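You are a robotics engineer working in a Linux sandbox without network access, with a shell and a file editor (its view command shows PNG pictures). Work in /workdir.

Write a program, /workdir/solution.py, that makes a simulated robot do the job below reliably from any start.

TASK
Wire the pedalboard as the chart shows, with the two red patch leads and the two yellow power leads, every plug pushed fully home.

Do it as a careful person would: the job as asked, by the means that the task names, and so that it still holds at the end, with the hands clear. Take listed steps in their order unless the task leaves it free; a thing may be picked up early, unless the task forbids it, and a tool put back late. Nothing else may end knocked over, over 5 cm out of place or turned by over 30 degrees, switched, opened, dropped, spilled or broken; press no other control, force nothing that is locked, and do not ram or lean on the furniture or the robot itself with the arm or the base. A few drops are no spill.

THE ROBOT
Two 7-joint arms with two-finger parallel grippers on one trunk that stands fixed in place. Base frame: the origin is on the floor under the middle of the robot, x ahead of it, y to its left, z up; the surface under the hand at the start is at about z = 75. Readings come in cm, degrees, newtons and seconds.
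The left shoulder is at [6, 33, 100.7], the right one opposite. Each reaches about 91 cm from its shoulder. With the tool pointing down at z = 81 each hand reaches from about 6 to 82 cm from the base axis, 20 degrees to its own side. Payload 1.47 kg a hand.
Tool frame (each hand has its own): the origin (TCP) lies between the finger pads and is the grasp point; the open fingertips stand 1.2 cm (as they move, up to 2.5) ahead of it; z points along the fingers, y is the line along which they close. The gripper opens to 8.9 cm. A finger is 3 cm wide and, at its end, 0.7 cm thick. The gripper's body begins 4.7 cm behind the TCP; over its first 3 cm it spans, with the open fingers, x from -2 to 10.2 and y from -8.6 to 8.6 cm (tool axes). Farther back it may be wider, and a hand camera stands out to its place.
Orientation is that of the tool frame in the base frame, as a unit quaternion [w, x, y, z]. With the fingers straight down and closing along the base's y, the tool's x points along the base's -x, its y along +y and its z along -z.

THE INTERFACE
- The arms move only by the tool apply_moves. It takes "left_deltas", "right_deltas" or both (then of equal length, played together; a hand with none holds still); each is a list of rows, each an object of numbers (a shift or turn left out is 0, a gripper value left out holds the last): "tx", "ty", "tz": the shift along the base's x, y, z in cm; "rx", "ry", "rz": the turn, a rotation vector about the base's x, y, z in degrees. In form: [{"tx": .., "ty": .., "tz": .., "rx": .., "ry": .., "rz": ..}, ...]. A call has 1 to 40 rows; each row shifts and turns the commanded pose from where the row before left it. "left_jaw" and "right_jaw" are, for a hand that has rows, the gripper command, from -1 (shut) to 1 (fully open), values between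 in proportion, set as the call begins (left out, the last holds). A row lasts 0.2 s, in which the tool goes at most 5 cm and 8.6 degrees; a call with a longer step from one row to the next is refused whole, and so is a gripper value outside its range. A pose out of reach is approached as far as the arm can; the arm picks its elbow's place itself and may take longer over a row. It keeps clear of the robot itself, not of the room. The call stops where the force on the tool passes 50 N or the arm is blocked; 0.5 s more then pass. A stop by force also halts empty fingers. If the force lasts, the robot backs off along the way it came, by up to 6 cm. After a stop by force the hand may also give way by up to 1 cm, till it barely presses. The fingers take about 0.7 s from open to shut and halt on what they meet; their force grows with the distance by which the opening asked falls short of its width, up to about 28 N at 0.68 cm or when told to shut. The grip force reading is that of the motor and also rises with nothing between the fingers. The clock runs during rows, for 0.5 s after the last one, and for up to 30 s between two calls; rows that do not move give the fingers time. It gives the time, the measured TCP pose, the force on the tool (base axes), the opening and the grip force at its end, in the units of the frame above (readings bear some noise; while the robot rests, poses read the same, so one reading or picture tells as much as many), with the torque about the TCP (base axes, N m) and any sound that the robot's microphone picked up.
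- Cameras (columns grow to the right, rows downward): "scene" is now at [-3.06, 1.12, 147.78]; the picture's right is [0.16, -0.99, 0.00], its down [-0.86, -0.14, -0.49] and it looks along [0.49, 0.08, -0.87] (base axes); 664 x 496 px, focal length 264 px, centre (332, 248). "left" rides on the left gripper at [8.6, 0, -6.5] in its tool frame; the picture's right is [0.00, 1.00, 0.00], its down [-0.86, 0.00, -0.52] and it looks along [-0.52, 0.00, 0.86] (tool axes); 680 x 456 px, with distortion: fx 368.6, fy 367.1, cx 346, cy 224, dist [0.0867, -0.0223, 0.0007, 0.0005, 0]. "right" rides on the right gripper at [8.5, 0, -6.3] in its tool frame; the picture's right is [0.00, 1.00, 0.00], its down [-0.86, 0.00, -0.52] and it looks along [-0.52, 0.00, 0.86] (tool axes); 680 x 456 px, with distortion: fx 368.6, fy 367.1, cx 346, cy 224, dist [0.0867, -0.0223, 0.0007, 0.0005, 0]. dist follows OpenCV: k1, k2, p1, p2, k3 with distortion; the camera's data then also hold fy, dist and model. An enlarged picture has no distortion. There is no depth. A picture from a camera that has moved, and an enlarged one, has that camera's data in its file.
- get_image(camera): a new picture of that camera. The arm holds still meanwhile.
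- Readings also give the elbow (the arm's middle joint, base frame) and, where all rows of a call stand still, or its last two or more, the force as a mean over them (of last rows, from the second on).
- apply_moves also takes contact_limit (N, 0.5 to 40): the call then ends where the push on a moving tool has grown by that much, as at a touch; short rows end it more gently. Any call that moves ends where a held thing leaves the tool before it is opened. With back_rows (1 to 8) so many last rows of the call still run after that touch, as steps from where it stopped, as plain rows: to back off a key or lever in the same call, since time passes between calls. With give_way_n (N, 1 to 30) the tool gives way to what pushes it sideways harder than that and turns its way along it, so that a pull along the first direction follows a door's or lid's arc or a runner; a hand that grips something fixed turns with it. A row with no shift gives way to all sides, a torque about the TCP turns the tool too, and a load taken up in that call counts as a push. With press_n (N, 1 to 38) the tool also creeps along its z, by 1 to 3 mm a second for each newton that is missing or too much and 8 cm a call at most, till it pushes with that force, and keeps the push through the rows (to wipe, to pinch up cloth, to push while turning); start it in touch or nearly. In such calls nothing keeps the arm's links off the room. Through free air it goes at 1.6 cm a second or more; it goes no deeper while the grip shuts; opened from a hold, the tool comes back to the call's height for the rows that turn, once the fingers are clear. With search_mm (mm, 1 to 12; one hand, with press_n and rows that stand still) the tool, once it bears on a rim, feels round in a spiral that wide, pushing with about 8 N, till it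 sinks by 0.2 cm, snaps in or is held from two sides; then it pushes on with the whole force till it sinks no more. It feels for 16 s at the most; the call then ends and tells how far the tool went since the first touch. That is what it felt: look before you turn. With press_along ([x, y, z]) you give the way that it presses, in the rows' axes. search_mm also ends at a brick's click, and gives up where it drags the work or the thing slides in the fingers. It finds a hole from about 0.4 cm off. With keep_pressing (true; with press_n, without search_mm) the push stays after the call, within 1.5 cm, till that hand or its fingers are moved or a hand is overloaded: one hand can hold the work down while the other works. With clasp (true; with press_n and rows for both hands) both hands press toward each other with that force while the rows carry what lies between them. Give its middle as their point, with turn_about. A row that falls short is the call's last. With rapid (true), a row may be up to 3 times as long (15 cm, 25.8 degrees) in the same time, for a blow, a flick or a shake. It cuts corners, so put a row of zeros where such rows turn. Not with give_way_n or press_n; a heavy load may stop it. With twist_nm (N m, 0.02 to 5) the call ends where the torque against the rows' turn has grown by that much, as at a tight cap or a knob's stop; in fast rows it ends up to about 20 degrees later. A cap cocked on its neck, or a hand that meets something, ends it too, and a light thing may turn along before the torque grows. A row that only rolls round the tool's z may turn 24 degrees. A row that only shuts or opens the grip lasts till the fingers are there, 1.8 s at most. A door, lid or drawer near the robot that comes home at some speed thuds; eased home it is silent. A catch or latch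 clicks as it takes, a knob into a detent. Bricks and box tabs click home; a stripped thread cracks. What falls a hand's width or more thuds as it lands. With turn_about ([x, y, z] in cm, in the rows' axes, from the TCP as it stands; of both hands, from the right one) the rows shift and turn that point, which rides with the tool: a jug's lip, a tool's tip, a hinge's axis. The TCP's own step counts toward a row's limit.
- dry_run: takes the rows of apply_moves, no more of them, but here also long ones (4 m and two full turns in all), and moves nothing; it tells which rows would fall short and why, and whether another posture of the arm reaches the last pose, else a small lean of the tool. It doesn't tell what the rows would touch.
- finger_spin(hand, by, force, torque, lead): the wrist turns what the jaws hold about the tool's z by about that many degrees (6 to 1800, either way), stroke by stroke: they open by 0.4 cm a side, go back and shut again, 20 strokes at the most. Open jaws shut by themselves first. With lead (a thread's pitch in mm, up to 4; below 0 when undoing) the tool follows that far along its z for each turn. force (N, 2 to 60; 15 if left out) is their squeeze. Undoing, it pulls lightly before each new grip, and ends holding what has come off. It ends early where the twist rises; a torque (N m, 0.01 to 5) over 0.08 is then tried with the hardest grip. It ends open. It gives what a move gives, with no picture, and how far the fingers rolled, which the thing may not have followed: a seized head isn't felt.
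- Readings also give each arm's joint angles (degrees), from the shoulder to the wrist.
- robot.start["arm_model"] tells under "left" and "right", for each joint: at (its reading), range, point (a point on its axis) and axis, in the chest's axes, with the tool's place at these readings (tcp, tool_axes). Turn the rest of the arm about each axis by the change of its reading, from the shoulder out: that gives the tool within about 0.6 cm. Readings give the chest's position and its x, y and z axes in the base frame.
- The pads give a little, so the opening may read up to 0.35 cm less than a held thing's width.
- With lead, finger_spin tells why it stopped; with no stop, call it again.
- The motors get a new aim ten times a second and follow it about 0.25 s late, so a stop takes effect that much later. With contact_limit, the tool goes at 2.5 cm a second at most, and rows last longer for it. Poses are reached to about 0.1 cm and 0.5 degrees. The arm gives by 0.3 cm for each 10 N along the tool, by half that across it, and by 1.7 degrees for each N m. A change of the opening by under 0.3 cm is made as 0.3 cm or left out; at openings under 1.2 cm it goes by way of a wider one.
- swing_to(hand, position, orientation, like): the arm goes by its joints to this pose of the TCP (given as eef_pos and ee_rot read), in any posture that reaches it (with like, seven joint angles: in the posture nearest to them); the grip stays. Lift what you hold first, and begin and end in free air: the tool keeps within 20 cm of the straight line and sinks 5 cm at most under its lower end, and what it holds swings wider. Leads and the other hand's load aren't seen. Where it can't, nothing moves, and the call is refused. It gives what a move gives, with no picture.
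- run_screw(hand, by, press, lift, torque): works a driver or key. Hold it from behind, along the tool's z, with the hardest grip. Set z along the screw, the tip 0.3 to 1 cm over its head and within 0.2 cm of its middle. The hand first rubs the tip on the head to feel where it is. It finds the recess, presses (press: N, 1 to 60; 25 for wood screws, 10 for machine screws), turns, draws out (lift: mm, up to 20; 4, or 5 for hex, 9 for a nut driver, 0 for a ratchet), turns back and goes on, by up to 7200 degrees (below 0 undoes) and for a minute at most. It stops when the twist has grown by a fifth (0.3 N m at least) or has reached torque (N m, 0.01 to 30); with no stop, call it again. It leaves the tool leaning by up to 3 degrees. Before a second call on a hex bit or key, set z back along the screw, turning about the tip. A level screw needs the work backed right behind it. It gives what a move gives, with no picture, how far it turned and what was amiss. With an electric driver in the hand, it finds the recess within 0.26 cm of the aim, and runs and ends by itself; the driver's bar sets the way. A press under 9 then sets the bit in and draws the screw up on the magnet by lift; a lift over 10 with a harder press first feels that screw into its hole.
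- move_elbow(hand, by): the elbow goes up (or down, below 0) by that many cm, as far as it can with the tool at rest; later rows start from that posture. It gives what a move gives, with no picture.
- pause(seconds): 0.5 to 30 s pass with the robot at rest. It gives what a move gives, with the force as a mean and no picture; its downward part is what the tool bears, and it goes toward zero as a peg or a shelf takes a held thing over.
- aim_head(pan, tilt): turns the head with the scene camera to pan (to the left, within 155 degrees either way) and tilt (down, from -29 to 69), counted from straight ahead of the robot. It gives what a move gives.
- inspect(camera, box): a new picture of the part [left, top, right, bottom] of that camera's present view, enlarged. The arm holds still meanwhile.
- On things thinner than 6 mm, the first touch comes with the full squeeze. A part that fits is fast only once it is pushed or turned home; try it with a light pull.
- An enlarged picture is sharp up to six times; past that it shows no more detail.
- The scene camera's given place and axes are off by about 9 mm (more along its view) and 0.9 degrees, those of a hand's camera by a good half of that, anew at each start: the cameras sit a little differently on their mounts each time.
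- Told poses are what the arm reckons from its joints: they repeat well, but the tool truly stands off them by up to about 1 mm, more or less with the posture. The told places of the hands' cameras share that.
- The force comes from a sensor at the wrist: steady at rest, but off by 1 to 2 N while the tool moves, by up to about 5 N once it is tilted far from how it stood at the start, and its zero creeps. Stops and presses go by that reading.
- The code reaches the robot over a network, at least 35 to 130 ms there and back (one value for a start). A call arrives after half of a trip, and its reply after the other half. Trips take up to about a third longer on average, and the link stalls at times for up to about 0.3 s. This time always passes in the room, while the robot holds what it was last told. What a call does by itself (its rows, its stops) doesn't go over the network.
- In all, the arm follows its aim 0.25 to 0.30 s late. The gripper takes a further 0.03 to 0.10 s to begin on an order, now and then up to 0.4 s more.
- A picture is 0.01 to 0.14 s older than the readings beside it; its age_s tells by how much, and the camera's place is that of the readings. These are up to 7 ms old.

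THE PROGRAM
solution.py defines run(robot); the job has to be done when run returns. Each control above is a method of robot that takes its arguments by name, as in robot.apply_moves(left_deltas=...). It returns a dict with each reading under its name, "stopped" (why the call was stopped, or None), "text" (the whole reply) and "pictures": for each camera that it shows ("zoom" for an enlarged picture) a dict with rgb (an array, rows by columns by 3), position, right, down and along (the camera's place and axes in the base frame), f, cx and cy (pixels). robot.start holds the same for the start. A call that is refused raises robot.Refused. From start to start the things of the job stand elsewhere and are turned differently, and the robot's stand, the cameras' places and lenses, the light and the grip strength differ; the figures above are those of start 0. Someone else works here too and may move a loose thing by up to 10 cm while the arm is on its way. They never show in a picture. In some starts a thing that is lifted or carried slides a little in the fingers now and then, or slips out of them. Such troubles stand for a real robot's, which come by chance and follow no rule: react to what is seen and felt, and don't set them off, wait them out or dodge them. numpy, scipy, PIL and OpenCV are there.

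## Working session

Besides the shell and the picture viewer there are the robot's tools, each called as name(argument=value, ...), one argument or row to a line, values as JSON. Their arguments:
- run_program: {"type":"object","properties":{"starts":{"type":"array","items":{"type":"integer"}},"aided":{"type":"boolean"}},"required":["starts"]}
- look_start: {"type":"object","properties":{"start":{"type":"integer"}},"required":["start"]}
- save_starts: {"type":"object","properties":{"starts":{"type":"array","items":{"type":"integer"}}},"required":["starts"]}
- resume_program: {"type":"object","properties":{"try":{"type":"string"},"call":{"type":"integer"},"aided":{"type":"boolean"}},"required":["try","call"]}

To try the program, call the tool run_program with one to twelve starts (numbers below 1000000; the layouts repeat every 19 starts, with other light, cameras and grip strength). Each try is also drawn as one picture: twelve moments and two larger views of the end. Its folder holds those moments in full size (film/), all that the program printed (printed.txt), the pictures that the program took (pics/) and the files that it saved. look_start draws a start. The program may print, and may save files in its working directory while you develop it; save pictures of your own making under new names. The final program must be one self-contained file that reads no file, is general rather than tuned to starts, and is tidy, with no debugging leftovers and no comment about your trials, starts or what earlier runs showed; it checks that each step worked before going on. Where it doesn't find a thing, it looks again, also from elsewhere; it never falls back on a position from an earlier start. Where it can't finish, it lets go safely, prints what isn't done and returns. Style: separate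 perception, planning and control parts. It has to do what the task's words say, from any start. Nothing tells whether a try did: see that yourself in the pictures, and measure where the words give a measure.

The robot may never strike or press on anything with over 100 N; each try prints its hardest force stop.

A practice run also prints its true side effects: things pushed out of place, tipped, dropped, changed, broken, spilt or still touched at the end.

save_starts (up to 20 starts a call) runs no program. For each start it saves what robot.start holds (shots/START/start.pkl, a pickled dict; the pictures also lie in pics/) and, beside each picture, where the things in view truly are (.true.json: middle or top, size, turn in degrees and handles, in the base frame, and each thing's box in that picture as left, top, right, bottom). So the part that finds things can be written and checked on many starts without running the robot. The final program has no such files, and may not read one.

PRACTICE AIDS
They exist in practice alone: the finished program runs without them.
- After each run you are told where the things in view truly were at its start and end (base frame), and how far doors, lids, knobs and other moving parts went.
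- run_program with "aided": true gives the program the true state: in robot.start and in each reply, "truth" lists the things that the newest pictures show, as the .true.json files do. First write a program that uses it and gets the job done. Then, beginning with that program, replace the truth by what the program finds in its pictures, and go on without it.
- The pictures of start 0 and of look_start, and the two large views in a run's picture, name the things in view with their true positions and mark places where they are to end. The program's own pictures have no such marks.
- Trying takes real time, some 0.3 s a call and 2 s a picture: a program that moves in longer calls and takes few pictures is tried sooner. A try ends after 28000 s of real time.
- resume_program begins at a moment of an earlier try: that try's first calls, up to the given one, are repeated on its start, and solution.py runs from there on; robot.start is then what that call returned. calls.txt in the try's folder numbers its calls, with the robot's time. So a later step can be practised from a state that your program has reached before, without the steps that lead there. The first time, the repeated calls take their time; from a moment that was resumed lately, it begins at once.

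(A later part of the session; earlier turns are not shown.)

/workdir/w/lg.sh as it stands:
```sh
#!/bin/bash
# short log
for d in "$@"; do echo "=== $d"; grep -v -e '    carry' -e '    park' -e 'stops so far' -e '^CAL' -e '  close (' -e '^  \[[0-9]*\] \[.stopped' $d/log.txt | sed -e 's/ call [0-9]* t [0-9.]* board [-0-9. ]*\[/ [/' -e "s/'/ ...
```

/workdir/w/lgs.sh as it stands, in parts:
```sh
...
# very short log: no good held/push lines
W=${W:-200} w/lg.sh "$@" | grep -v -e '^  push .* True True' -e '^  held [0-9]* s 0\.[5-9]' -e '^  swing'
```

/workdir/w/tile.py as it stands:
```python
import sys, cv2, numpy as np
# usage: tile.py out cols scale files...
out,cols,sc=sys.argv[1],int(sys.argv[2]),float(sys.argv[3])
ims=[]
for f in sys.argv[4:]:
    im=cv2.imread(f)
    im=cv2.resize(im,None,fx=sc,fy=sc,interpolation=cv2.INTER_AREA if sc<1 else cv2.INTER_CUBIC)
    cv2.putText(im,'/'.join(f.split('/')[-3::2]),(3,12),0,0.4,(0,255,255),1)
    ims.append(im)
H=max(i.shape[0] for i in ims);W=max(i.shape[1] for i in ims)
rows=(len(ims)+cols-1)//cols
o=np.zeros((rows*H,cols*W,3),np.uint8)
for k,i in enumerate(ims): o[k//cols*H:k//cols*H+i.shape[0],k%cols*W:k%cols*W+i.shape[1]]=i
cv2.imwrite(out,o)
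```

run_program(
  starts=[229,230,231,232,233,235,236,237,238,240,241,244],
  aided=true,
)

```text
start 229: the program ran to its end; ended at 776 s after 395 calls; force stops 0; side effects: pedal power a on the floor; picture: runs/032_start229/film.png
truly, at the start (base frame, cm): red patch lead middle [52.5, 12.6, 75.4]; jack plug middle [53.3, 2.9, 75.7], turned 167.0 degrees; jack plug middle [47.5, 4.3, 75.7], turned 167.0 degrees; red patch lead middle [52.2, -27.6, 75.4]; jack plug middle [45.9, -20.2, 75.7], turned 22.0 degrees; jack plug middle [51.4, -18.0, 75.7], turned 23.0 degrees; yellow power lead middle [46.5, 0.1, 75.2]; power plug middle [53.1, -10.4, 75.5], turned 176.0 degrees; power plug middle [47.1, -10.0, 75.5], turned 176.0 degrees; yellow power lead middle [37.1, -23.8, 75.2]; power plug middle [35.2, -12.1, 75.5], turned -6.0 degrees; power plug middle [41.2, -12.7, 75.5], turned -6.0 degrees; pedalboard middle [63.8, -7.7, 79.7], turned -91.0 degrees; purple key switch middle [50.7, -52.8, 76.5], turned -180.0 degrees
truly, at the end (base frame, cm): red patch lead middle [48.2, 4.9, 79.5]; jack plug middle [57.4, 7.2, 80.4], turned -91.0 degrees; jack plug middle [57.3, 2.4, 80.4], turned -91.0 degrees; red patch lead middle [48.9, -6.1, 79.1]; jack plug middle [57.0, -10.0, 80.4], turned -92.0 degrees; jack plug middle [57.1, -5.2, 80.4], turned -91.0 degrees; yellow power lead middle [45.7, -19.9, 77.4]; power plug middle [56.3, -13.8, 80.4], turned -91.0 degrees; power plug middle [56.0, -26.2, 80.4], turned -91.0 degrees; purple key switch middle [50.7, -52.8, 76.5], turned -180.0 degrees; blue key switch middle [54.9, -57.2, 76.5], turned 0.0 degrees; switch rack middle [54.9, -55.0, 75.5], turned -90.0 degrees;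 orange key switch middle [59.1, -52.8, 76.5], turned -90.0 degrees
Not done: no lead joins chorus DC and supply 9V

start 230: the program ran to its end; ended at 1381 s after 589 calls; force stops 0; side effects: none; picture: runs/032_start230/film.png
truly, at the start (base frame, cm): red patch lead middle [41.2, 9.7, 75.4]; jack plug middle [42.3, 0.1, 75.7], turned 169.0 degrees; jack plug middle [36.4, 1.3, 75.7], turned 169.0 degrees; red patch lead middle [42.3, -23.0, 75.4]; jack plug middle [36.8, -15.0, 75.7], turned 16.0 degrees; jack plug middle [42.6, -13.4, 75.7], turned 16.0 degrees; yellow power lead middle [27.5, 1.1, 75.2]; power plug middle [28.6, -10.3, 75.5], turned 177.0 degrees; power plug middle [22.6, -10.0, 75.5], turned 177.0 degrees; yellow power lead middle [26.9, -12.3, 75.3]; power plug middle [23.4, -0.8, 75.5], turned -2.0 degrees; power plug middle [29.4, -1.0, 75.5], turned -2.0 degrees; pedalboard middle [53.7, -2.6, 79.7], turned -89.0 degrees; purple key switch middle [40.7, -47.8, 76.5], turned -180.0 degrees; orange key switch middle [49.1, -47.8, 76.5], turned -90.0 degrees; switch rack middle [44.9, -50.0, 75.5], turned -90.0 degrees
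truly, at the end (base frame, cm): red patch lead middle [37.7, 9.2, 79.4]; jack plug middle [46.7, 12.0, 80.4], turned -89.0 degrees; jack plug middle [46.9, 7.2, 80.4], turned -88.0 degrees; red patch lead middle [38.9, -3.9, 79.2]; jack plug middle [47.3, -5.2, 80.4], turned -88.0 degrees; jack plug middle [47.1, -0.5, 80.4], turned -87.0 degrees; yellow power lead middle [41.4, -9.7, 79.5]; power plug middle [46.3, 3.3, 80.4], turned -88.0 degrees; power plug middle [47.1, -25.1, 80.4], turned -91.0 degrees; yellow power lead middle [34.3, -11.4, 76.5]; power plug middle [46.7, -9.1, 80.4], turned -88.0 degrees; power plug middle [41.2, -9.3, 75.9], turned -48.0 degrees; purple key switch middle [40.7, -47.8, 76.5], turned -180.0 degrees; blue key switch middle [44.9, -52.2, 76.5], turned 0.0 degrees; switch rack middle [44.9, -50.0, 75.5], turned -90.0 degrees; orange key switch middle [49.1, -47.8, 76.5], turned -90.0 degrees
Not done: no lead joins delay DC and supply 12V

start 231: the program ran to its end; ended at 789 s after 376 calls; force stops 0; side effects: none; picture: runs/032_start231/film.png
truly, at the start (base frame, cm): red patch lead middle [47.0, 34.4, 75.4]; jack plug middle [48.3, 24.8, 75.7], turned 169.0 degrees; jack plug middle [42.4, 25.9, 75.7], turned 169.0 degrees; red patch lead middle [41.4, -11.2, 75.4]; jack plug middle [41.2, -1.5, 75.7], turned -17.0 degrees; jack plug middle [46.9, -3.3, 75.7], turned -17.0 degrees; yellow power lead middle [31.6, 26.7, 75.2]; power plug middle [37.6, 16.5, 75.5], turned -165.0 degrees; power plug middle [31.8, 14.9, 75.5], turned -165.0 degrees; yellow power lead middle [40.4, 5.6, 75.2]; power plug middle [41.9, 17.1, 75.5], turned -17.0 degrees; power plug middle [47.6, 15.3, 75.5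], turned -17.0 degrees; pedalboard middle [58.4, 13.8, 79.7], turned -89.0 degrees; purple key switch middle [45.7, -32.8, 76.5], turned -180.0 degrees
truly, at the end (base frame, cm): red patch lead middle [42.4, 25.9, 79.6]; jack plug middle [51.5, 28.5, 80.4], turned -90.0 degrees; jack plug middle [51.6, 23.7, 80.4], turned -89.0 degrees; red patch lead middle [43.5, 14.9, 79.0]; jack plug middle [51.7, 11.4, 80.4], turned -90.0 degrees; jack plug middle [51.7, 16.1, 80.4], turned -89.0 degrees; yellow power lead middle [43.2, 5.6, 78.1]; power plug middle [50.9, 19.9, 80.4], turned -89.0 degrees; power plug middle [51.2, -8.7, 80.4], turned -89.0 degrees; yellow power lead middle [40.7, 0.7, 77.3]; power plug middle [51.2, -4.9, 80.4], turned 91.0 degrees; power plug middle [51.0, 7.5, 80.4], turned 91.0 degrees; keypad case middle [50.9, -51.0, 76.7], turned -90.0 degrees; purple key switch middle [45.7, -32.8, 76.5], turned -180.0 degrees; blue key switch middle [49.9, -37.2, 76.5], turned 0.0 degrees; switch rack middle [49.9, -35.0, 75.5], turned -90.0 degrees

start 232: the program ran to its end; ended at 818 s after 388 calls; force stops 0; side effects: none; picture: runs/032_start232/film.png
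truly, at the start (base frame, cm): red patch lead middle [41.7, 21.4, 75.4]; jack plug middle [45.3, 12.5, 75.7], turned -176.0 degrees; jack plug middle [39.4, 12.1, 75.7], turned -176.0 degrees; red patch lead middle [42.8, -19.0, 75.4]; jack plug middle [39.2, -10.0, 75.7], turned 3.0 degrees; jack plug middle [45.3, -9.7, 75.7], turned 3.0 degrees; yellow power lead middle [31.4, 16.6, 75.2]; power plug middle [35.7, 5.5, 75.5], turned -173.0 degrees; power plug middle [29.7, 4.9, 75.5], turned -173.0 degrees; yellow power lead middle [41.8, -7.3, 75.2]; power plug middle [39.8, 4.4, 75.5], turned -5.0 degrees; power plug middle [45.8, 3.9, 75.5], turned -5.0 degrees; pedalboard middle [56.6, -1.6, 79.7], turned -94.0 degrees; purple key switch middle [45.7, -42.8, 76.5], turned -180.0 degrees
truly, at the end (base frame, cm): red patch lead middle [41.5, 11.7, 79.5]; jack plug middle [50.8, 13.6, 80.4], turned -94.0 degrees; jack plug middle [50.5, 8.8, 80.4], turned -94.0 degrees; red patch lead middle [41.8, 0.6, 79.2]; jack plug middle [49.7, -3.5, 80.4], turned -94.0 degrees; jack plug middle [50.0, 1.2, 80.4], turned -93.0 degrees; yellow power lead middle [40.8, -8.6, 78.0]; power plug middle [49.6, 5.1, 80.4], turned -94.0 degrees; power plug middle [47.7, -23.4, 80.4], turned -94.0 degrees; yellow power lead middle [38.0, -12.7, 77.1]; power plug middle [48.7, -7.3, 80.4], turned -94.0 degrees; power plug middle [47.9, -19.6, 80.4], turned 86.0 degrees; purple key switch middle [45.7, -42.8, 76.5], turned -180.0 degrees; blue key switch middle [49.9, -47.2, 76.5], turned 0.0 degrees; switch rack middle [49.9, -45.0, 75.5], turned -90.0 degrees; orange key switch middle [54.1, -42.8, 76.5], turned -90.0 degrees

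start 233: the program ran to its end; ended at 758 s after 354 calls; force stops 0; side effects: none; picture: runs/032_start233/film.png
truly, at the start (base frame, cm): red patch lead middle [36.3, 13.3, 75.4]; jack plug middle [40.6, 4.7, 75.7], turned -172.0 degrees; jack plug middle [34.7, 3.8, 75.7], turned -172.0 degrees; red patch lead middle [35.9, -26.3, 75.5]; jack plug middle [36.8, -16.7, 75.7], turned -23.0 degrees; jack plug middle [42.2, -19.0, 75.7], turned -23.0 degrees; yellow power lead middle [25.6, 13.4, 75.2]; power plug middle [29.4, 2.2, 75.5], turned -176.0 degrees; power plug middle [23.4, 1.8, 75.5], turned -176.0 degrees; yellow power lead middle [32.0, -22.4, 75.2]; power plug middle [24.8, -13.1, 75.5], turned 22.0 degrees; power plug middle [30.2, -10.6, 75.5], turned 23.0 degrees; purple key switch middle [40.7, -52.8, 76.5], turned -180.0 degrees; orange key switch middle [49.1, -52.8, 76.5], turned -90.0 degrees; switch rack middle [44.9, -55.0, 75.5], turned -90.0 degrees; blue key switch middle [44.9, -57.2, 76.5], turned 0.0 degrees
truly, at the end (base frame, cm): red patch lead middle [38.1, 3.1, 79.0]; jack plug middle [46.4, 1.7, 80.4], turned -91.0 degrees; jack plug middle [46.4, 6.5, 80.4], turned -90.0 degrees; red patch lead middle [38.1, -6.9, 79.0]; jack plug middle [46.2, -10.7, 80.4], turned -91.0 degrees; jack plug middle [46.3, -5.9, 80.4], turned -90.0 degrees; yellow power lead middle [37.5, -16.2, 78.0]; power plug middle [45.6, -2.1, 80.4], turned -91.0 degrees; power plug middle [45.2, -30.7, 80.4], turned -91.0 degrees; yellow power lead middle [35.0, -20.4, 77.1]; power plug middle [45.4, -14.5, 80.4], turned -91.0 degrees; power plug middle [45.2, -26.9, 80.4], turned -91.0 degrees; purple key switch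 middle [40.7, -52.8, 76.5], turned -180.0 degrees; blue key switch middle [44.9, -57.2, 76.5], turned 0.0 degrees; switch rack middle [44.9, -55.0, 75.5], turned -90.0 degrees; orange key switch middle [49.1, -52.8, 76.5], turned -90.0 degrees

start 235: the program ran to its end; ended at 759 s after 345 calls; force stops 0; side effects: none; picture: runs/032_start235/film.png
truly, at the start (base frame, cm): red patch lead middle [39.1, 29.5, 75.4]; jack plug middle [40.0, 19.9, 75.7], turned 167.0 degrees; jack plug middle [34.2, 21.2, 75.7], turned 167.0 degrees; red patch lead middle [38.7, -7.2, 75.4]; jack plug middle [34.5, 1.5, 75.7], turned 8.0 degrees; jack plug middle [40.5, 2.3, 75.7], turned 8.0 degrees; yellow power lead middle [29.5, 25.1, 75.2]; power plug middle [30.1, 13.3, 75.5], turned 168.0 degrees; power plug middle [24.2, 14.6, 75.5], turned 168.0 degrees; yellow power lead middle [22.8, -8.8, 75.2]; power plug middle [24.0, 2.9, 75.5], turned -20.0 degrees; power plug middle [29.6, 0.8, 75.5], turned -20.0 degrees; pedalboard middle [52.1, 9.4, 79.7], turned -95.0 degrees; wiring chart middle [73.9, 3.5, 88.3], turned -86.0 degrees; orange key switch middle [49.1, -37.8, 76.5], turned -90.0 degrees; purple key switch middle [40.7, -37.8, 76.5], turned -180.0 degrees
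truly, at the end (base frame, cm): red patch lead middle [37.5, 23.1, 79.5]; jack plug middle [46.8, 24.7, 80.4], turned -95.0 degrees; jack plug middle [46.4, 19.9, 80.4], turned -95.0 degrees; red patch lead middle [37.5, 12.0, 79.0]; jack plug middle [45.2, 7.6, 80.4], turned -95.0 degrees; jack plug middle [45.6, 12.3, 80.4], turned -94.0 degrees; yellow power lead middle [36.3, 2.6, 78.1]; power plug middle [45.3, 16.1, 80.4], turned -94.0 degrees; power plug middle [42.9, -12.4, 80.4], turned -94.0 degrees; yellow power lead middle [33.4, -1.4, 77.1]; power plug middle [44.3, 3.8, 80.4], turned -95.0 degrees; power plug middle [43.3, -8.6, 80.4], turned -95.0 degrees; purple key switch middle [40.7, -37.8, 76.5], turned -180.0 degrees; blue key switch middle [44.9, -42.2, 76.5], turned 0.0 degrees; keypad case middle [45.9, -56.0, 76.7], turned -90.0 degrees; switch rack middle [44.9, -40.0, 75.5], turned -90.0 degrees

start 236: the program ran to its end; ended at 748 s after 344 calls; force stops 0; side effects: none; picture: runs/032_start236/film.png
truly, at the start (base frame, cm): red patch lead middle [41.2, 32.5, 75.4]; jack plug middle [43.3, 23.0, 75.7], turned 174.0 degrees; jack plug middle [37.3, 23.6, 75.7], turned 174.0 degrees; red patch lead middle [39.7, -17.2, 75.4]; jack plug middle [36.6, -8.1, 75.7], turned 1.0 degrees; jack plug middle [42.6, -8.0, 75.7], turned 1.0 degrees; yellow power lead middle [32.8, 30.4, 75.2]; power plug middle [31.1, 18.7, 75.5], turned 157.0 degrees; power plug middle [25.6, 21.0, 75.5], turned 157.0 degrees; yellow power lead middle [29.3, -8.2, 75.2]; power plug middle [26.8, 3.4, 75.5], turned -2.0 degrees; power plug middle [32.8, 3.2, 75.5], turned -2.0 degrees; pedalboard middle [53.4, 9.6, 79.7],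 turned -89.0 degrees; wiring chart middle [75.7, 9.8, 88.3], turned -86.0 degrees; orange key switch middle [49.1, -37.8, 76.5], turned -90.0 degrees
truly, at the end (base frame, cm): red patch lead middle [37.4, 21.5, 79.4]; jack plug middle [46.4, 24.3, 80.4], turned -89.0 degrees; jack plug middle [46.5, 19.5, 80.4], turned -88.0 degrees; red patch lead middle [37.6, 9.4, 79.6]; jack plug middle [46.7, 11.9, 80.4], turned -89.0 degrees; jack plug middle [46.8, 7.1, 80.4], turned -88.0 degrees; yellow power lead middle [38.2, 1.1, 78.3]; power plug middle [45.9, 15.6, 80.4], turned -88.0 degrees; power plug middle [46.5, -12.9, 80.4], turned -89.0 degrees; yellow power lead middle [36.0, -3.2, 77.1]; power plug middle [46.2, 3.3, 80.4], turned -89.0 degrees; power plug middle [46.5, -9.1, 80.4], turned -89.0 degrees; purple key switch middle [40.7, -37.8, 76.5], turned -180.0 degrees; blue key switch middle [44.9, -42.2, 76.5], turned 0.0 degrees; keypad case middle [45.9, -56.0, 76.7], turned -90.0 degrees; switch rack middle [44.9, -40.0, 75.5], turned -90.0 degrees

start 237: the program ran to its end; ended at 1555 s after 617 calls; force stops 0; side effects: none; picture: runs/032_start237/film.png
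truly, at the start (base frame, cm): red patch lead middle [53.9, 19.2, 75.4]; jack plug middle [55.8, 9.8, 75.7], turned 173.0 degrees; jack plug middle [49.8, 10.5, 75.7], turned 173.0 degrees; red patch lead middle [53.4, -11.6, 75.4]; jack plug middle [49.7, -2.7, 75.7], turned 4.0 degrees; jack plug middle [55.7, -2.3, 75.7], turned 4.0 degrees; yellow power lead middle [37.1, 24.1, 75.2]; power plug middle [45.0, 15.3, 75.5], turned -153.0 degrees; power plug middle [39.7, 12.5, 75.5], turned -153.0 degrees; yellow power lead middle [48.9, -24.7, 75.2]; power plug middle [42.4, -14.8, 75.5], turned 18.0 degrees; power plug middle [48.1, -12.9, 75.5], turned 18.0 degrees; pedalboard middle [65.3, -2.6, 79.7], turned -91.0 degrees
truly, at the end (base frame, cm): red patch lead middle [47.5, 3.2, 77.3]; jack plug middle [58.7, 7.5, 80.4], turned -91.0 degrees; jack plug middle [47.3, -9.8, 76.3], turned -166.0 degrees; red patch lead middle [50.4, -1.1, 79.1]; jack plug middle [58.4, -4.9, 80.4], turned -92.0 degrees; jack plug middle [58.7, -0.1, 80.4], turned -91.0 degrees; yellow power lead middle [50.1, -10.3, 77.5]; power plug middle [58.0, 3.7, 80.4], turned -90.0 degrees; power plug middle [57.5, -24.9, 80.4], turned -92.0 degrees; yellow power lead middle [47.6, -14.3, 76.8]; power plug middle [57.8, -8.7, 80.4], turned -92.0 degrees; power plug middle [57.6, -21.1, 80.4], turned -91.0 degrees; purple key switch middle [55.7, -42.8, 76.5], turned -180.0 degrees; blue key switch middle [59.9, -47.2, 76.5], turned 0.0 degrees; switch rack middle [59.9, -45.0, 75.5], turned -90.0 degrees
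Not done: no lead joins fuzz OUT and chorus IN

start 238: the program ran to its end; ended at 744 s after 361 calls; force stops 0; side effects: none; picture: runs/032_start238/film.png
truly, at the start (base frame, cm): red patch lead middle [46.5, 34.8, 75.4]; jack plug middle [50.0, 25.8, 75.7], turned -177.0 degrees; jack plug middle [44.0, 25.4, 75.7], turned -177.0 degrees; red patch lead middle [48.3, -5.8, 75.4]; jack plug middle [44.5, 3.2, 75.7], turned 5.0 degrees; jack plug middle [50.5, 3.7, 75.7], turned 5.0 degrees; yellow power lead middle [49.0, 24.8, 75.2]; power plug middle [47.4, 13.1, 75.5], turned 157.0 degrees; power plug middle [41.8, 15.4, 75.5], turned 157.0 degrees; yellow power lead middle [38.6, -4.8, 75.2]; power plug middle [35.3, 6.5, 75.5], turned 1.0 degrees; power plug middle [41.3, 6.7, 75.5], turned 1.0 degrees; pedalboard middle [62.7, 13.5, 79.7], turned -86.0 degrees; purple key switch middle [50.7, -32.8, 76.5], turned -180.0 degrees; orange key switch middle [59.1, -32.8, 76.5], turned -90.0 degrees
truly, at the end (base frame, cm): red patch lead middle [46.2, 24.8, 79.5]; jack plug middle [55.1, 27.8, 80.4], turned -87.0 degrees; jack plug middle [55.4, 23.0, 80.4], turned -86.0 degrees; red patch lead middle [46.9, 12.7, 79.5]; jack plug middle [55.9, 15.5, 80.4], turned -87.0 degrees; jack plug middle [56.2, 10.7, 80.4], turned -86.0 degrees; yellow power lead middle [49.7, 4.9, 78.6]; power plug middle [56.7, -9.3, 80.4], turned -86.0 degrees; power plug middle [55.0, 19.2, 80.4], turned -86.0 degrees; yellow power lead middle [45.6, 0.4, 77.4]; power plug middle [55.7, 6.8, 80.4], turned -87.0 degrees; power plug middle [56.5, -5.6, 80.4], turned -86.0 degrees; purple key switch middle [50.7, -32.8, 76.5], turned -180.0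 degrees; keypad case middle [55.9, -51.0, 76.7], turned -90.0 degrees; blue key switch middle [54.9, -37.2, 76.5], turned 0.0 degrees; switch rack middle [54.9, -35.0, 75.5], turned -90.0 degrees

start 240: the program ran to its end; ended at 870 s after 402 calls; force stops 0; side effects: none; picture: runs/032_start240/film.png
truly, at the start (base frame, cm): red patch lead middle [52.0, 30.3, 75.4]; jack plug middle [55.5, 21.3, 75.7], turned -177.0 degrees; jack plug middle [49.5, 20.9, 75.7], turned -177.0 degrees; red patch lead middle [51.7, -5.9, 75.5]; jack plug middle [49.8, 3.6, 75.7], turned -6.0 degrees; jack plug middle [56.0, 2.8, 75.7], turned -7.0 degrees; yellow power lead middle [38.8, 37.0, 75.2]; power plug middle [47.5, 29.0, 75.5], turned -147.0 degrees; power plug middle [42.5, 25.7, 75.5], turned -147.0 degrees; yellow power lead middle [47.4, 1.8, 75.2]; power plug middle [45.0, 13.4, 75.5], turned -3.0 degrees; power plug middle [51.0, 13.1, 75.5], turned -3.0 degrees; pedalboard middle [65.3, 9.2, 79.7], turned -89.0 degrees; purple key switch middle [55.7, -32.8, 76.5], turned -180.0 degrees; orange key switch middle [64.1, -32.8, 76.5], turned -90.0 degrees; switch rack middle [59.9, -35.0, 75.5], turned -90.0 degrees
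truly, at the end (base frame, cm): red patch lead middle [50.2, 20.2, 79.0]; jack plug middle [58.5, 19.1, 80.4], turned -89.0 degrees; jack plug middle [58.3, 23.9, 80.4], turned -88.0 degrees; red patch lead middle [49.7, 9.3, 79.3]; jack plug middle [58.7, 11.5, 80.4], turned -89.0 degrees; jack plug middle [58.8, 6.7, 80.4], turned -88.0 degrees; yellow power lead middle [50.4, 0.9, 77.8]; power plug middle [57.9, 15.3, 80.4], turned -89.0 degrees; power plug middle [58.4, -13.3, 80.4], turned -89.0 degrees; yellow power lead middle [48.0, -3.2, 77.0]; power plug middle [58.1, 2.9, 80.4], turned -89.0 degrees; power plug middle [58.3, -9.5, 80.4], turned -89.0 degrees; purple key switch middle [55.7, -32.8, 76.5], turned -180.0 degrees; keypad case middle [60.9, -51.0, 76.7], turned -90.0 degrees; blue key switch middle [59.9, -37.2, 76.5], turned 0.0 degrees

start 241: the program ran to its end; ended at 801 s after 367 calls; force stops 0; side effects: none; picture: runs/032_start241/film.png
truly, at the start (base frame, cm): red patch lead middle [50.2, 15.0, 75.4]; jack plug middle [56.7, 7.9, 75.7], turned -155.0 degrees; jack plug middle [51.3, 5.4, 75.7], turned -155.0 degrees; red patch lead middle [51.2, -26.3, 75.4]; jack plug middle [50.9, -16.6, 75.7], turned -16.0 degrees; jack plug middle [56.6, -18.3, 75.7], turned -16.0 degrees; yellow power lead middle [40.4, 17.3, 75.2]; power plug middle [45.8, 6.8, 75.5], turned -167.0 degrees; power plug middle [40.0, 5.4, 75.5], turned -167.0 degrees; yellow power lead middle [48.6, -16.6, 75.2]; power plug middle [47.9, -6.8, 75.5], turned 14.0 degrees; power plug middle [53.7, -5.3, 75.5], turned 14.0 degrees; pedalboard middle [68.2, -9.9, 79.7], turned -89.0 degrees; purple key switch middle [55.7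, -52.8, 76.5], turned -180.0 degrees
truly, at the end (base frame, cm): red patch lead middle [52.3, 1.7, 79.5]; jack plug middle [61.3, 4.6, 80.4], turned -88.0 degrees; jack plug middle [61.5, -0.2, 80.4], turned -87.0 degrees; red patch lead middle [53.7, -9.4, 79.1]; jack plug middle [62.1, -12.6, 80.4], turned -88.0 degrees; jack plug middle [61.9, -7.9, 80.4], turned -87.0 degrees; yellow power lead middle [53.8, -18.7, 78.0]; power plug middle [61.0, -4.1, 80.4], turned -87.0 degrees; power plug middle [62.3, -32.7, 80.4], turned -87.0 degrees; yellow power lead middle [51.8, -20.7, 77.2]; power plug middle [61.9, -28.8, 80.4], turned -87.0 degrees; purple key switch middle [55.7, -52.8, 76.5], turned -180.0 degrees; blue key switch middle [59.9, -57.2, 76.5], turned 0.0 degrees; switch rack middle [59.9, -55.0, 75.5], turned -90.0 degrees

start 244: the program ran to its end; ended at 781 s after 352 calls; force stops 0; side effects: none; picture: runs/032_start244/film.png
truly, at the start (base frame, cm): red patch lead middle [49.1, 6.2, 75.4]; jack plug middle [52.7, -2.8, 75.7], turned -176.0 degrees; jack plug middle [46.7, -3.2, 75.7], turned -176.0 degrees; red patch lead middle [50.1, -29.1, 75.4]; jack plug middle [45.1, -20.9, 75.7], turned 13.0 degrees; jack plug middle [51.0, -19.5, 75.7], turned 13.0 degrees; yellow power lead middle [37.2, 16.7, 75.2]; power plug middle [40.0, 5.2, 75.5], turned 179.0 degrees; power plug middle [34.0, 5.4, 75.5], turned 179.0 degrees; yellow power lead middle [39.8, -23.0, 75.2]; power plug middle [39.7, -11.5, 75.5], turned -8.0 degrees; power plug middle [45.7, -12.4, 75.5], turned -8.0 degrees; pedalboard middle [63.1, -9.4, 79.7], turned -92.0 degrees; purple key switch middle [50.7, -52.8, 76.5], turned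 -180.0 degrees
truly, at the end (base frame, cm): red patch lead middle [48.6, 2.5, 79.0]; jack plug middle [56.7, 0.9, 80.4], turned -93.0 degrees; jack plug middle [57.0, 5.6, 80.4], turned -92.0 degrees; red patch lead middle [47.3, -8.7, 79.5]; jack plug middle [56.5, -6.7, 80.4], turned -92.0 degrees; jack plug middle [56.3, -11.5, 80.4], turned -92.0 degrees; yellow power lead middle [47.6, -16.9, 77.8]; power plug middle [55.9, -2.9, 80.4], turned -92.0 degrees; power plug middle [54.8, -31.5, 80.4], turned -92.0 degrees; yellow power lead middle [45.1, -20.1, 77.0]; power plug middle [55.5, -15.3, 80.4], turned -92.0 degrees; power plug middle [55.0, -27.7, 80.4], turned -92.0 degrees; purple key switch middle [50.7, -52.8, 76.5], turned -180.0 degrees; blue key switch middle [54.9, -57.2, 76.5], turned 0.0 degrees; switch rack middle [54.9, -55.0, 75.5], turned -90.0 degrees; orange key switch middle [59.1, -52.8, 76.5], turned -90.0 degrees
```

```bash
cd /workdir && sed -i "s/-e '^  swing'/-e '^  swing' -e '^  caught True' -e '^  hang .*err .-\\\\?0.[01][0-9]* \\\\+-\\\\?0.[01][0-9]* \\\\+-\\\\?0.[012]' -e '^  hang .*err . 0.[01][0-9]* \\\\+-\\\\?0.[01][0-9]* \\\\+-\\\\?0.[012]' -e '^  held [0-9]* s 0\\\\.4'/" w/lgs.sh && cat w/lgs.sh && W=190 w/lgs.sh runs/032_start229 runs/032_start230 runs/032_start237
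```

```text
#!/bin/bash
# very short log: no good held/push lines
W=${W:-200} w/lg.sh "$@" | grep -v -e '^  push .* True True' -e '^  held [0-9]* s 0\.[5-9]' -e '^  swing' -e '^  caught True' -e '^  hang .*err .-\?0.[01][0-9]* \+-\?0.[01][0-9]* \+-\?0.[012]' -e '^  hang .*err . 0.[01][0-9]* \+-\?0.[01][0-9]* \+-\?0.[012]' -e '^  held [0-9]* s 0\.4'
=== runs/032_start229
SURVEY 1 [r:(10.4,-15.3,115)-(4.9,-12.9,114), r:(9.8,14.1,-101)-(4.0,12.9,-100), y:(22.4,-6.1,88)-(16.4,-6.6,89), y:(10.4,-1.6,-95)-(4.5,-1.9,-95)]
  TROUBLE 42 stopped in row 11 (left hand): TOUCH
SURVEY 2 [r:(10.4,-15.3,115)-(4.9,-12.9,114), r:(9.8,14.1,-100)-(4.0,12.9,-100), y:(22.4,-6.1,88)-(16.4,-6.6,89), y:(10.5,-1.6,-94)-(4.5,-1.9,-95)]
STEP r (9.8,14.1,-100)^ left -101/2.8 -> chorus IN  @(12.0,29.0)  c2.5
SURVEY 3 [r:chorus IN-(12.4,22.5,73), r:(10.4,-15.3,115)-(4.9,-12.9,114), y:(22.4,-6.1,88)-(16.4,-6.6,89), y:(10.5,-1.6,-94)-(4.5,-1.9,-95)]
STEP r (12.4,22.5,73) left 72/2.8 -> fuzz OUT    c0.7
SURVEY 4 [R1 r:(10.4,-15.3,115)-(4.9,-12.9,114), y:(22.4,-6.1,88)-(16.4,-6.6,89), y:(10.5,-1.6,-94)-(4.5,-1.9,-95)]
STEP y (10.5,-1.6,-94) right 84/2.4 -> TOW (11.5,-6.1)    c9.5
SURVEY 5 [R1 r:(10.4,-15.3,116)-(4.9,-12.9,114), y:(22.4,-6.1,88)-(16.4,-6.6,89), y:(4.3,-2.0,-99)-(11.4,-5.5,-99)]
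STEP r (10.4,-15.3,116) right 114/2.8 -> delay IN  @(12.0,-21.4)  c10.4
SURVEY 6 [R1 r:delay IN-(12.2,-15.0,-72), y:(22.4,-6.1,88)-(16.3,-6.6,89), y:(11.4,-5.5,-99)-(4.3,-1.9,-99)]
STEP r (12.2,-15.0,-72) right -73/2.8 -> chorus OUT    c1.2
SURVEY 7 [R1 R2 y:(22.4,-6.1,88)-(16.4,-6.6,89), y:(11.4,-5.5,-98)-(4.3,-2.0,-100)]
STEP y (16.4,-6.6,89) right 88/2.4 -> delay DC+supply 12V HANG w183 @(19.1,3.2)  c7.3
SURVEY 8 [R1 R2 Y1, y:(11.4,-5.5,-97)-(4.2,-1.9,-98)]
STEP y pinch(16.1,5.1) left -51/1.4 -> TOW (21.9,6.5)    c12.4
  TROUBLE 307 stopped in row 14 (left hand): TOUCH
SURVEY 9 [R1 R2 Y1, y:(13.8,1.0,-35)]
HANDVIEW 10 [R1 R2 Y1, y:(13.8,1.0,-35)]
HANDVIEW 11 [R1 R2 Y1, y:(14.0,1.0,-37)]
STEP y pinch(17.3,2.9) left -24/1.4 -> TOW (18.7,0.3)    c13.6
  [343] [heard: thud]
SURVEY 12 [R1 R2 Y1]
HANDVIEW 13 [R1 R2 Y1]
HANDVIEW 14 [R1 R2 Y1]
SURVEY 15 [R1 R2 Y1]
HANDVIEW 16 [R1 R2 Y1]
HANDVIEW 17 [R1 R2 Y1]
SURVEY 18 [R1 R2 Y1]
HANDVIEW 19 [R1 R2 Y1]
HANDVIEW 20 [R1 R2 Y1]
SURVEY 21 [R1 R2 Y1]
HANDVIEW 22 [R1 R2 Y1]
HANDVIEW 23 [R1 R2 Y1]
END real 1011 s
=== runs/032_start230
SURVEY 1 [r:(10.4,-14.5,106)-(4.6,-12.9,106), r:(10.6,6.7,-104)-(4.7,5.4,-104), y:(24.1,1.4,88)-(18.1,1.1,89), y:(19.0,-6.1,-96)-(24.9,-5.7,-96)]
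  TROUBLE 43 stopped in row 10 (left hand): TOUCH
SURVEY 2 [r:(10.4,-14.5,106)-(4.6,-12.9,106), r:(10.6,6.7,-103)-(4.7,5.4,-103), y:(24.1,1.4,88)-(18.1,1.1,89), y:(19.0,-6.1,-96)-(24.9,-5.7,-96)]
STEP r (10.6,6.7,-103) left -102/2.8 -> chorus IN  @(12.0,29.0)  c0.4
SURVEY 3 [r:chorus IN-(12.3,22.7,72), r:(10.4,-14.5,106)-(4.6,-12.9,106), y:(24.1,1.4,88)-(18.1,1.1,89), y:(19.0,-6.1,-96)-(24.9,-5.7,-96)]
STEP r (12.3,22.7,72) left 73/2.8 -> fuzz OUT    c0.7
SURVEY 4 [R1 r:(10.4,-14.5,106)-(4.6,-12.9,106), y:(19.0,-6.1,-96)-(24.9,-5.7,-96), y:(24.1,1.4,88)-(18.1,1.1,89)]
STEP r (10.4,-14.5,106) right 107/2.8 -> delay IN  @(12.0,-21.4)  c3.9
SURVEY 5 [R1 r:delay IN-(12.2,-15.4,-73), y:(19.4,-6.0,-101)-(24.9,-5.7,-96), y:(24.1,1.4,88)-(18.1,1.1,89)]
STEP r (12.2,-15.4,-73) right -72/2.8 -> chorus OUT    c1.3
SURVEY 6 [R1 R2 y:(19.4,-6.0,-101)-(24.9,-5.7,-96), y:(24.1,1.4,88)-(18.1,1.1,89)]
STEP y (19.4,-6.0,-101)^ left -100/2.4 -> TOW (21.2,-5.6)    c17.5
SURVEY 7 [R1 R2 y:(24.1,1.4,88)-(21.4,1.2,112), y:(25.0,-5.6,-95)-(21.2,-5.3,-102)]
STEP y (21.2,-5.3,-102) left -101/2.1 -> chorus DC+supply 9V HANG w-183 @(18.8,7.3)  c16.9
  [243] [heard: thud]
  TROUBLE 282 the board isnt where it was seen
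  TROUBLE 287 the board isnt where it was seen
  PUTDOWN [right] [0.96]
SURVEY 8 [R1 R2 y:(21.9,5.2,101)-(19.7,4.8,123), y:chorus DC]
HANDVIEW 9 [R1 R2 y:(19.6,4.9,123)-(21.8,5.3,99), y:chorus DC]
HANDVIEW 10 [R1 R2 y:(21.9,5.4,99)-(19.8,5.0,123), y:chorus DC]
STEP y pinch(15.9,-11.6) left -27/1.4 -> TOW (21.1,-14.5)    c24.3
SURVEY 11 [R1 R2 y:chorus DC-(13.9,10.1,159), y:(18.3,2.4,104)-(22.9,2.5,74)]
STEP y (18.3,2.4,104) right 106/2.4 -> delay DC+supply 12V HANG w211 @(19.0,-0.7)  c25.0
  hang 4 [ 0.15 -0.28  0.19] err [-0.05 -0.08  0.44] true [ 0.2  -0.2  -0.25] 4 0.2s
  hang 5 [ 0.15 -0.32  0.18] err [-0.05 -0.12  0.43] true [ 0.2  -0.2  -0.25] 4 0.2s
  TROUBLE 378 the board isnt where it was seen
  TROUBLE 383 the board isnt where it was seen
  PUTDOWN [right] [0.96]
SURVEY 12 [R1 R2 y:chorus DC-(14.8,9.4,165), y:delay DC-(8.9,-19.0,5)]
STEP y (8.9,-19.0,5) right 186/2.4 -> supply 12V    c5.6
  TROUBLE 407 the board isnt where it was seen
  PUTDOWN [right] [0.99]
SURVEY 13 [R1 R2 y:chorus DC-(14.8,9.4,165), y:delay DC-(9.8,-19.0,3)]
STEP y (9.8,-19.0,3) left -174/2.4 -> supply 12V    c9.0
  TROUBLE 430 the plug has slid too far in the fingers
  PUTDOWN [left] [0.96]
SURVEY 14 [R1 R2 y:chorus DC-(14.8,9.4,165), y:delay DC-(10.6,-18.5,8)]
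STEP y (10.6,-18.5,8) right 189/2.4 -> supply 12V    c9.0
  TROUBLE 449 stopped in row 3 (right hand): TOUCH
  PUTDOWN [right] [0.96]
SURVEY 15 [R1 R2 y:chorus DC-(14.8,9.4,166), y:delay DC-(11.4,-18.4,5)]
STEP y (11.4,-18.4,5) left -172/2.4 -> supply 12V    c8.8
  TROUBLE 471 the plug has slid too far in the fingers
  PUTDOWN [left] [0.96]
SURVEY 16 [R1 R2 y:chorus DC-(14.8,9.4,165), y:delay DC-(10.5,-18.3,7)]
STEP y (14.8,9.4,165) right 167/1.8 -> supply 9V    c11.6
SURVEY 17 [R1 R2 Y2, y:delay DC-(10.8,-18.1,8)]
STEP y delay DC left 1/2.0 -> delay DC+supply 12V HANG w-176 @(18.7,7.5)  c13.1
  [532] [heard: pop]
  pull 0.96:-4/1 0.76:-7/2 0.44:-3/2 -0.19:-1/2 -0.56:-1/2 -1.42:-1/2
  hang 6 [ 0.5  -1.15  0.8 ] err [-0.27 -0.75  0.65] true [ 0.77 -0.4   0.15] 24 0.3s
  hang 7 [ 0.5  -1.15  0.8 ] err [-0.27 -0.75  0.65] true [ 0.77 -0.4   0.15] 24 0.3s
  [563] [the left tool went since the first touch: [0.52, 0.15, 0.01], heard: snap, stopped in row 2 (left hand): it sank and bears again, or is held from two sides
  TROUBLE 574 the board isnt where it was seen
  TROUBLE 579 the board isnt where it was seen
  PUTDOWN [right] [0.96]
  TROUBLE 580 stopped in row 21 (right hand): TOUCH
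SURVEY 18 [R1 R2 Y2, y:delay DC-(6.9,-7.0,60)]
END real 2349 s
=== runs/032_start237
SURVEY 1 [r:(9.2,15.3,-98)-(3.2,14.7,-96), r:(3.1,-2.2,94)-(9.2,-2.7,95), y:(16.1,-13.6,112)-(10.5,-11.6,111), y:(20.2,15.7,-65)-(14.9,18.6,-65)]
  TROUBLE 43 stopped in row 9 (left hand): TOUCH
SURVEY 2 [r:(9.2,15.3,-98)-(3.2,14.7,-95), r:(3.1,-2.2,94)-(9.2,-2.7,95), y:(16.2,-13.6,112)-(10.5,-11.6,111), y:(20.2,15.7,-65)-(14.9,18.6,-65)]
STEP r (9.2,-2.7,95) right 94/2.8 -> delay IN  @(12.0,-21.4)  c6.1
SURVEY 3 [r:delay IN-(12.0,-15.1,-71), r:(9.2,15.3,-98)-(3.2,14.7,-96), y:(16.2,-13.6,112)-(10.5,-11.6,112), y:(20.2,15.7,-65)-(14.9,18.6,-65)]
STEP r (12.0,-15.1,-71) right -72/2.5 -> chorus OUT    c2.4
SURVEY 4 [R2 r:(9.2,15.3,-98)-(3.2,14.7,-96), y:(16.2,-13.6,112)-(10.5,-11.6,112), y:(20.2,15.7,-65)-(14.9,18.6,-65)]
STEP y (10.5,-11.6,112) right 111/2.4 -> delay DC+supply 12V HANG w182 @(19.0,-1.8)  c3.3
  [164] [the left tool went since the first touch: [1.01, 0.18, 0.08], heard: snap, stopped in row 2 (left hand): it sank and bears again, or is held from two sides
SURVEY 5 [R2 r:(9.2,15.3,-98)-(3.2,14.7,-96), Y1, y:(20.2,15.7,-65)-(14.9,18.6,-65)]
STEP y (14.9,18.6,-65) left -66/2.4 -> chorus DC+supply 9V HANG w-183 @(19.1,6.2)  c3.0
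  hang 3 [-0.17  0.07 -0.15] err [-0.21 -0.13  0.11] true [ 0.03  0.2  -0.26] 2 0.3s
  hang 4 [-0.18  0.06 -0.14] err [-0.21 -0.14  0.12] true [ 0.03  0.2  -0.26] 2 0.2s
  [232] [the left tool went since the first touch: [0.54, 0.17, 0.01], heard: snap, stopped in row 2 (left hand): it sank and bears again, or is held from two sides
SURVEY 6 [R2 r:(9.3,15.3,-98)-(3.3,14.7,-95), Y2, Y1]
STEP r (9.3,15.3,-98) left -99/2.8 -> chorus IN  @(12.0,29.0)  c0.6
  TROUBLE 276 the board isnt where it was seen
  PUTDOWN [left] [1.37]
SURVEY 7 [R2 r:(10.9,12.6,10)-(14.5,20.4,25), Y2, Y1]
STEP r (10.9,12.6,10) left -170/2.8 -> chorus IN  @(12.0,29.0)  c8.7
  TROUBLE 301 the board isnt where it was seen
  PUTDOWN [left] [1.37]
SURVEY 8 [R2 r:(12.2,11.8,5)-(15.5,20.2,27), Y2, Y1]
STEP r (12.2,11.8,5) left -175/2.8 -> chorus IN  @(12.0,29.0)  c5.9
  TROUBLE 327 the board isnt where it was seen
  PUTDOWN [left] [1.37]
SURVEY 9 [R2 r:(12.3,11.7,7)-(15.8,20.0,26), Y2, Y1]
STEP r (12.3,11.7,7) left -173/2.8 -> chorus IN  @(12.0,29.0)  c11.9
  TROUBLE 351 the board isnt where it was seen
  PUTDOWN [left] [1.37]
SURVEY 10 [R2 r:(15.5,20.1,26)-(12.1,11.7,6), Y2, Y1]
STEP r (15.5,20.1,26) left 26/2.8 -> chorus IN  @(12.0,29.0)  c13.1
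  TROUBLE 374 the board isnt where it was seen
  PUTDOWN [left] [1.37]
  TROUBLE 375 stopped in row 19 (left hand): TOUCH
SURVEY 11 [R2 r:(12.2,10.9,34)-(13.1,14.7,14), Y2, Y1]
STEP r (12.2,10.9,34) left 34/2.5 -> chorus IN  @(12.0,29.0)  c9.2
  TROUBLE 399 the board isnt where it was seen
  PUTDOWN [left] [1.37]
SURVEY 12 [R2 r:(11.9,11.7,6)-(15.3,20.0,26), Y2, Y1]
STEP r (15.3,20.0,26) right 25/2.8 -> chorus IN  @(12.0,-9.0)  c16.9
SURVEY 13 [r:chorus IN-(11.8,-4.7,-78), R2 Y2, Y1]
STEP r chorus IN right 0/2.4 -> chorus IN  @(12.0,-9.0)  c27.6
  [462] [heard: pop]
  pull 3.05:-7/3 3.04:-9/2 2.75:-10/2 2.47:-9/0 2.19:-10/0 1.56:-3/2 1.03:0/2 0.75:-1/1 0.35:-0/2 0.10:-1/1 -0.30:-1/1 -0.49:-1/1 -0.83:-1/1 -1.53:-1/1
SURVEY 14 [R2 r:chorus IN, Y2, Y1]
HANDVIEW 15 [R2 r:chorus IN, Y2, Y1]
HANDVIEW 16 [r:chorus IN-(11.8,-6.5,-71), R2 Y2, Y1]
STEP r chorus IN right 0/2.4 -> chorus IN  @(12.0,-9.0)  c27.9
  [524] [heard: pop]
  pull 3.09:-6/3 2.98:-9/2 2.78:-9/1 2.47:-9/1 2.17:-9/0 1.58:-3/3 1.08:0/3 0.74:-0/2 0.37:0/0 0.03:-0/0 -0.17:-0/0 -0.49:-0/0 -0.83:-0/0 -1.44:-0/0
SURVEY 17 [r:chorus IN-(11.6,-6.7,-74), R2 Y2, Y1]
STEP r chorus IN right 0/2.4 -> chorus IN  @(12.0,-9.0)  c36.0
  [580] [heard: pop]
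  pull 3.04:-6/2 2.89:-9/2 2.63:-9/1 2.34:-9/1 1.72:-3/2 1.37:-3/1 0.92:-0/2 0.64:-1/3 0.33:-0/0 -0.01:-0/0 -0.27:-0/1 -0.59:-0/1 -1.47:-0/0
SURVEY 18 [r:chorus IN-(11.9,-5.3,-74), R2 Y2, Y1]
END real 1806 s
```

```bash
cd /workdir && ls runs/032_start230/pics | head -100 | tr '\n' ' '; sed -n '275,290p' runs/032_start230/calls.txt | cut -c1-150; sed -n '272,278p' runs/032_start237/calls.txt | cut -c1-150;  python3 w/tile.py w/t.png 3 0.55 runs/032_start229/sv0[789].jpg runs/032_start230/sv0[678].jpg runs/032_start230/sv1[128].jpg runs/032_start237/sv0[67].jpg
```

```text
000_left.json 000_left.png 000_right.json 000_right.png 000_scene.json 000_scene.png 004_scene.json 004_scene.png 005_zoom.json 005_zoom.png 006_zoom.json 006_zoom.png 007_zoom.json 007_zoom.png 010_left.json 010_left.png 012_left.json 012_left.png 015_left.json 015_left.png 017_left.json 017_left.png 019_left.json 019_left.png 022_left.json 022_left.png 026_right.json 026_right.png 028_right.json 028_right.png 031_right.json 031_right.png 033_right.json 033_right.png 035_right.json 035_right.png 038_right.json 038_right.png 040_zoom.json 040_zoom.png 041_zoom.json 041_zoom.png 042_zoom.json 042_zoom.png 044_zoom.json 044_zoom.png 045_zoom.json 045_zoom.png 062_zoom.json 062_zoom.png 064_zoom.json 064_zoom.png 065_zoom.json 065_zoom.png 070_left.json 070_left.png 083_zoom.json 083_zoom.png 112_zoom.json 112_zoom.png 113_zoom.json 113_zoom.png 114_zoom.json 114_zoom.png 119_left.json 119_left.png 128_zoom.json 128_zoom.png 154_zoom.json 154_zoom.png 155_zoom.json 155_zoom.png 156_zoom.json 156_zoom.png 161_right.json 161_right.png 170_zoom.json 170_zoom.png 171_zoom.json 171_zoom.png 172_zoom.json 172_zoom.png 200_zoom.json 200_zoom.png 201_zoom.json 201_zoom.png 202_zoom.json 202_zoom.png 207_right.json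 207_right.png 215_zoom.json 215_zoom.png 216_zoom.json 216_zoom.png 217_zoom.json 217_zoom.png 248_zoom.json 248_zoom.png 249_zoom.json 249_zoom.png 275 555.1 s apply_moves
276 558.3 s apply_moves
277 561.9 s apply_moves
278 575.6 s apply_moves
279 581.0 s apply_moves
280 581.0 s inspect
281 581.2 s inspect
282 581.2 s inspect
283 592.2 s apply_moves
284 593.2 s apply_moves
285 593.3 s inspect
286 593.4 s inspect
287 593.5 s inspect
288 607.3 s apply_moves
289 608.7 s apply_moves
290 610.9 s apply_moves
272 654.9 s apply_moves
273 660.4 s apply_moves
274 660.5 s inspect
275 660.7 s inspect
276 660.9 s inspect
277 674.4 s apply_moves
278 675.8 s apply_moves
```

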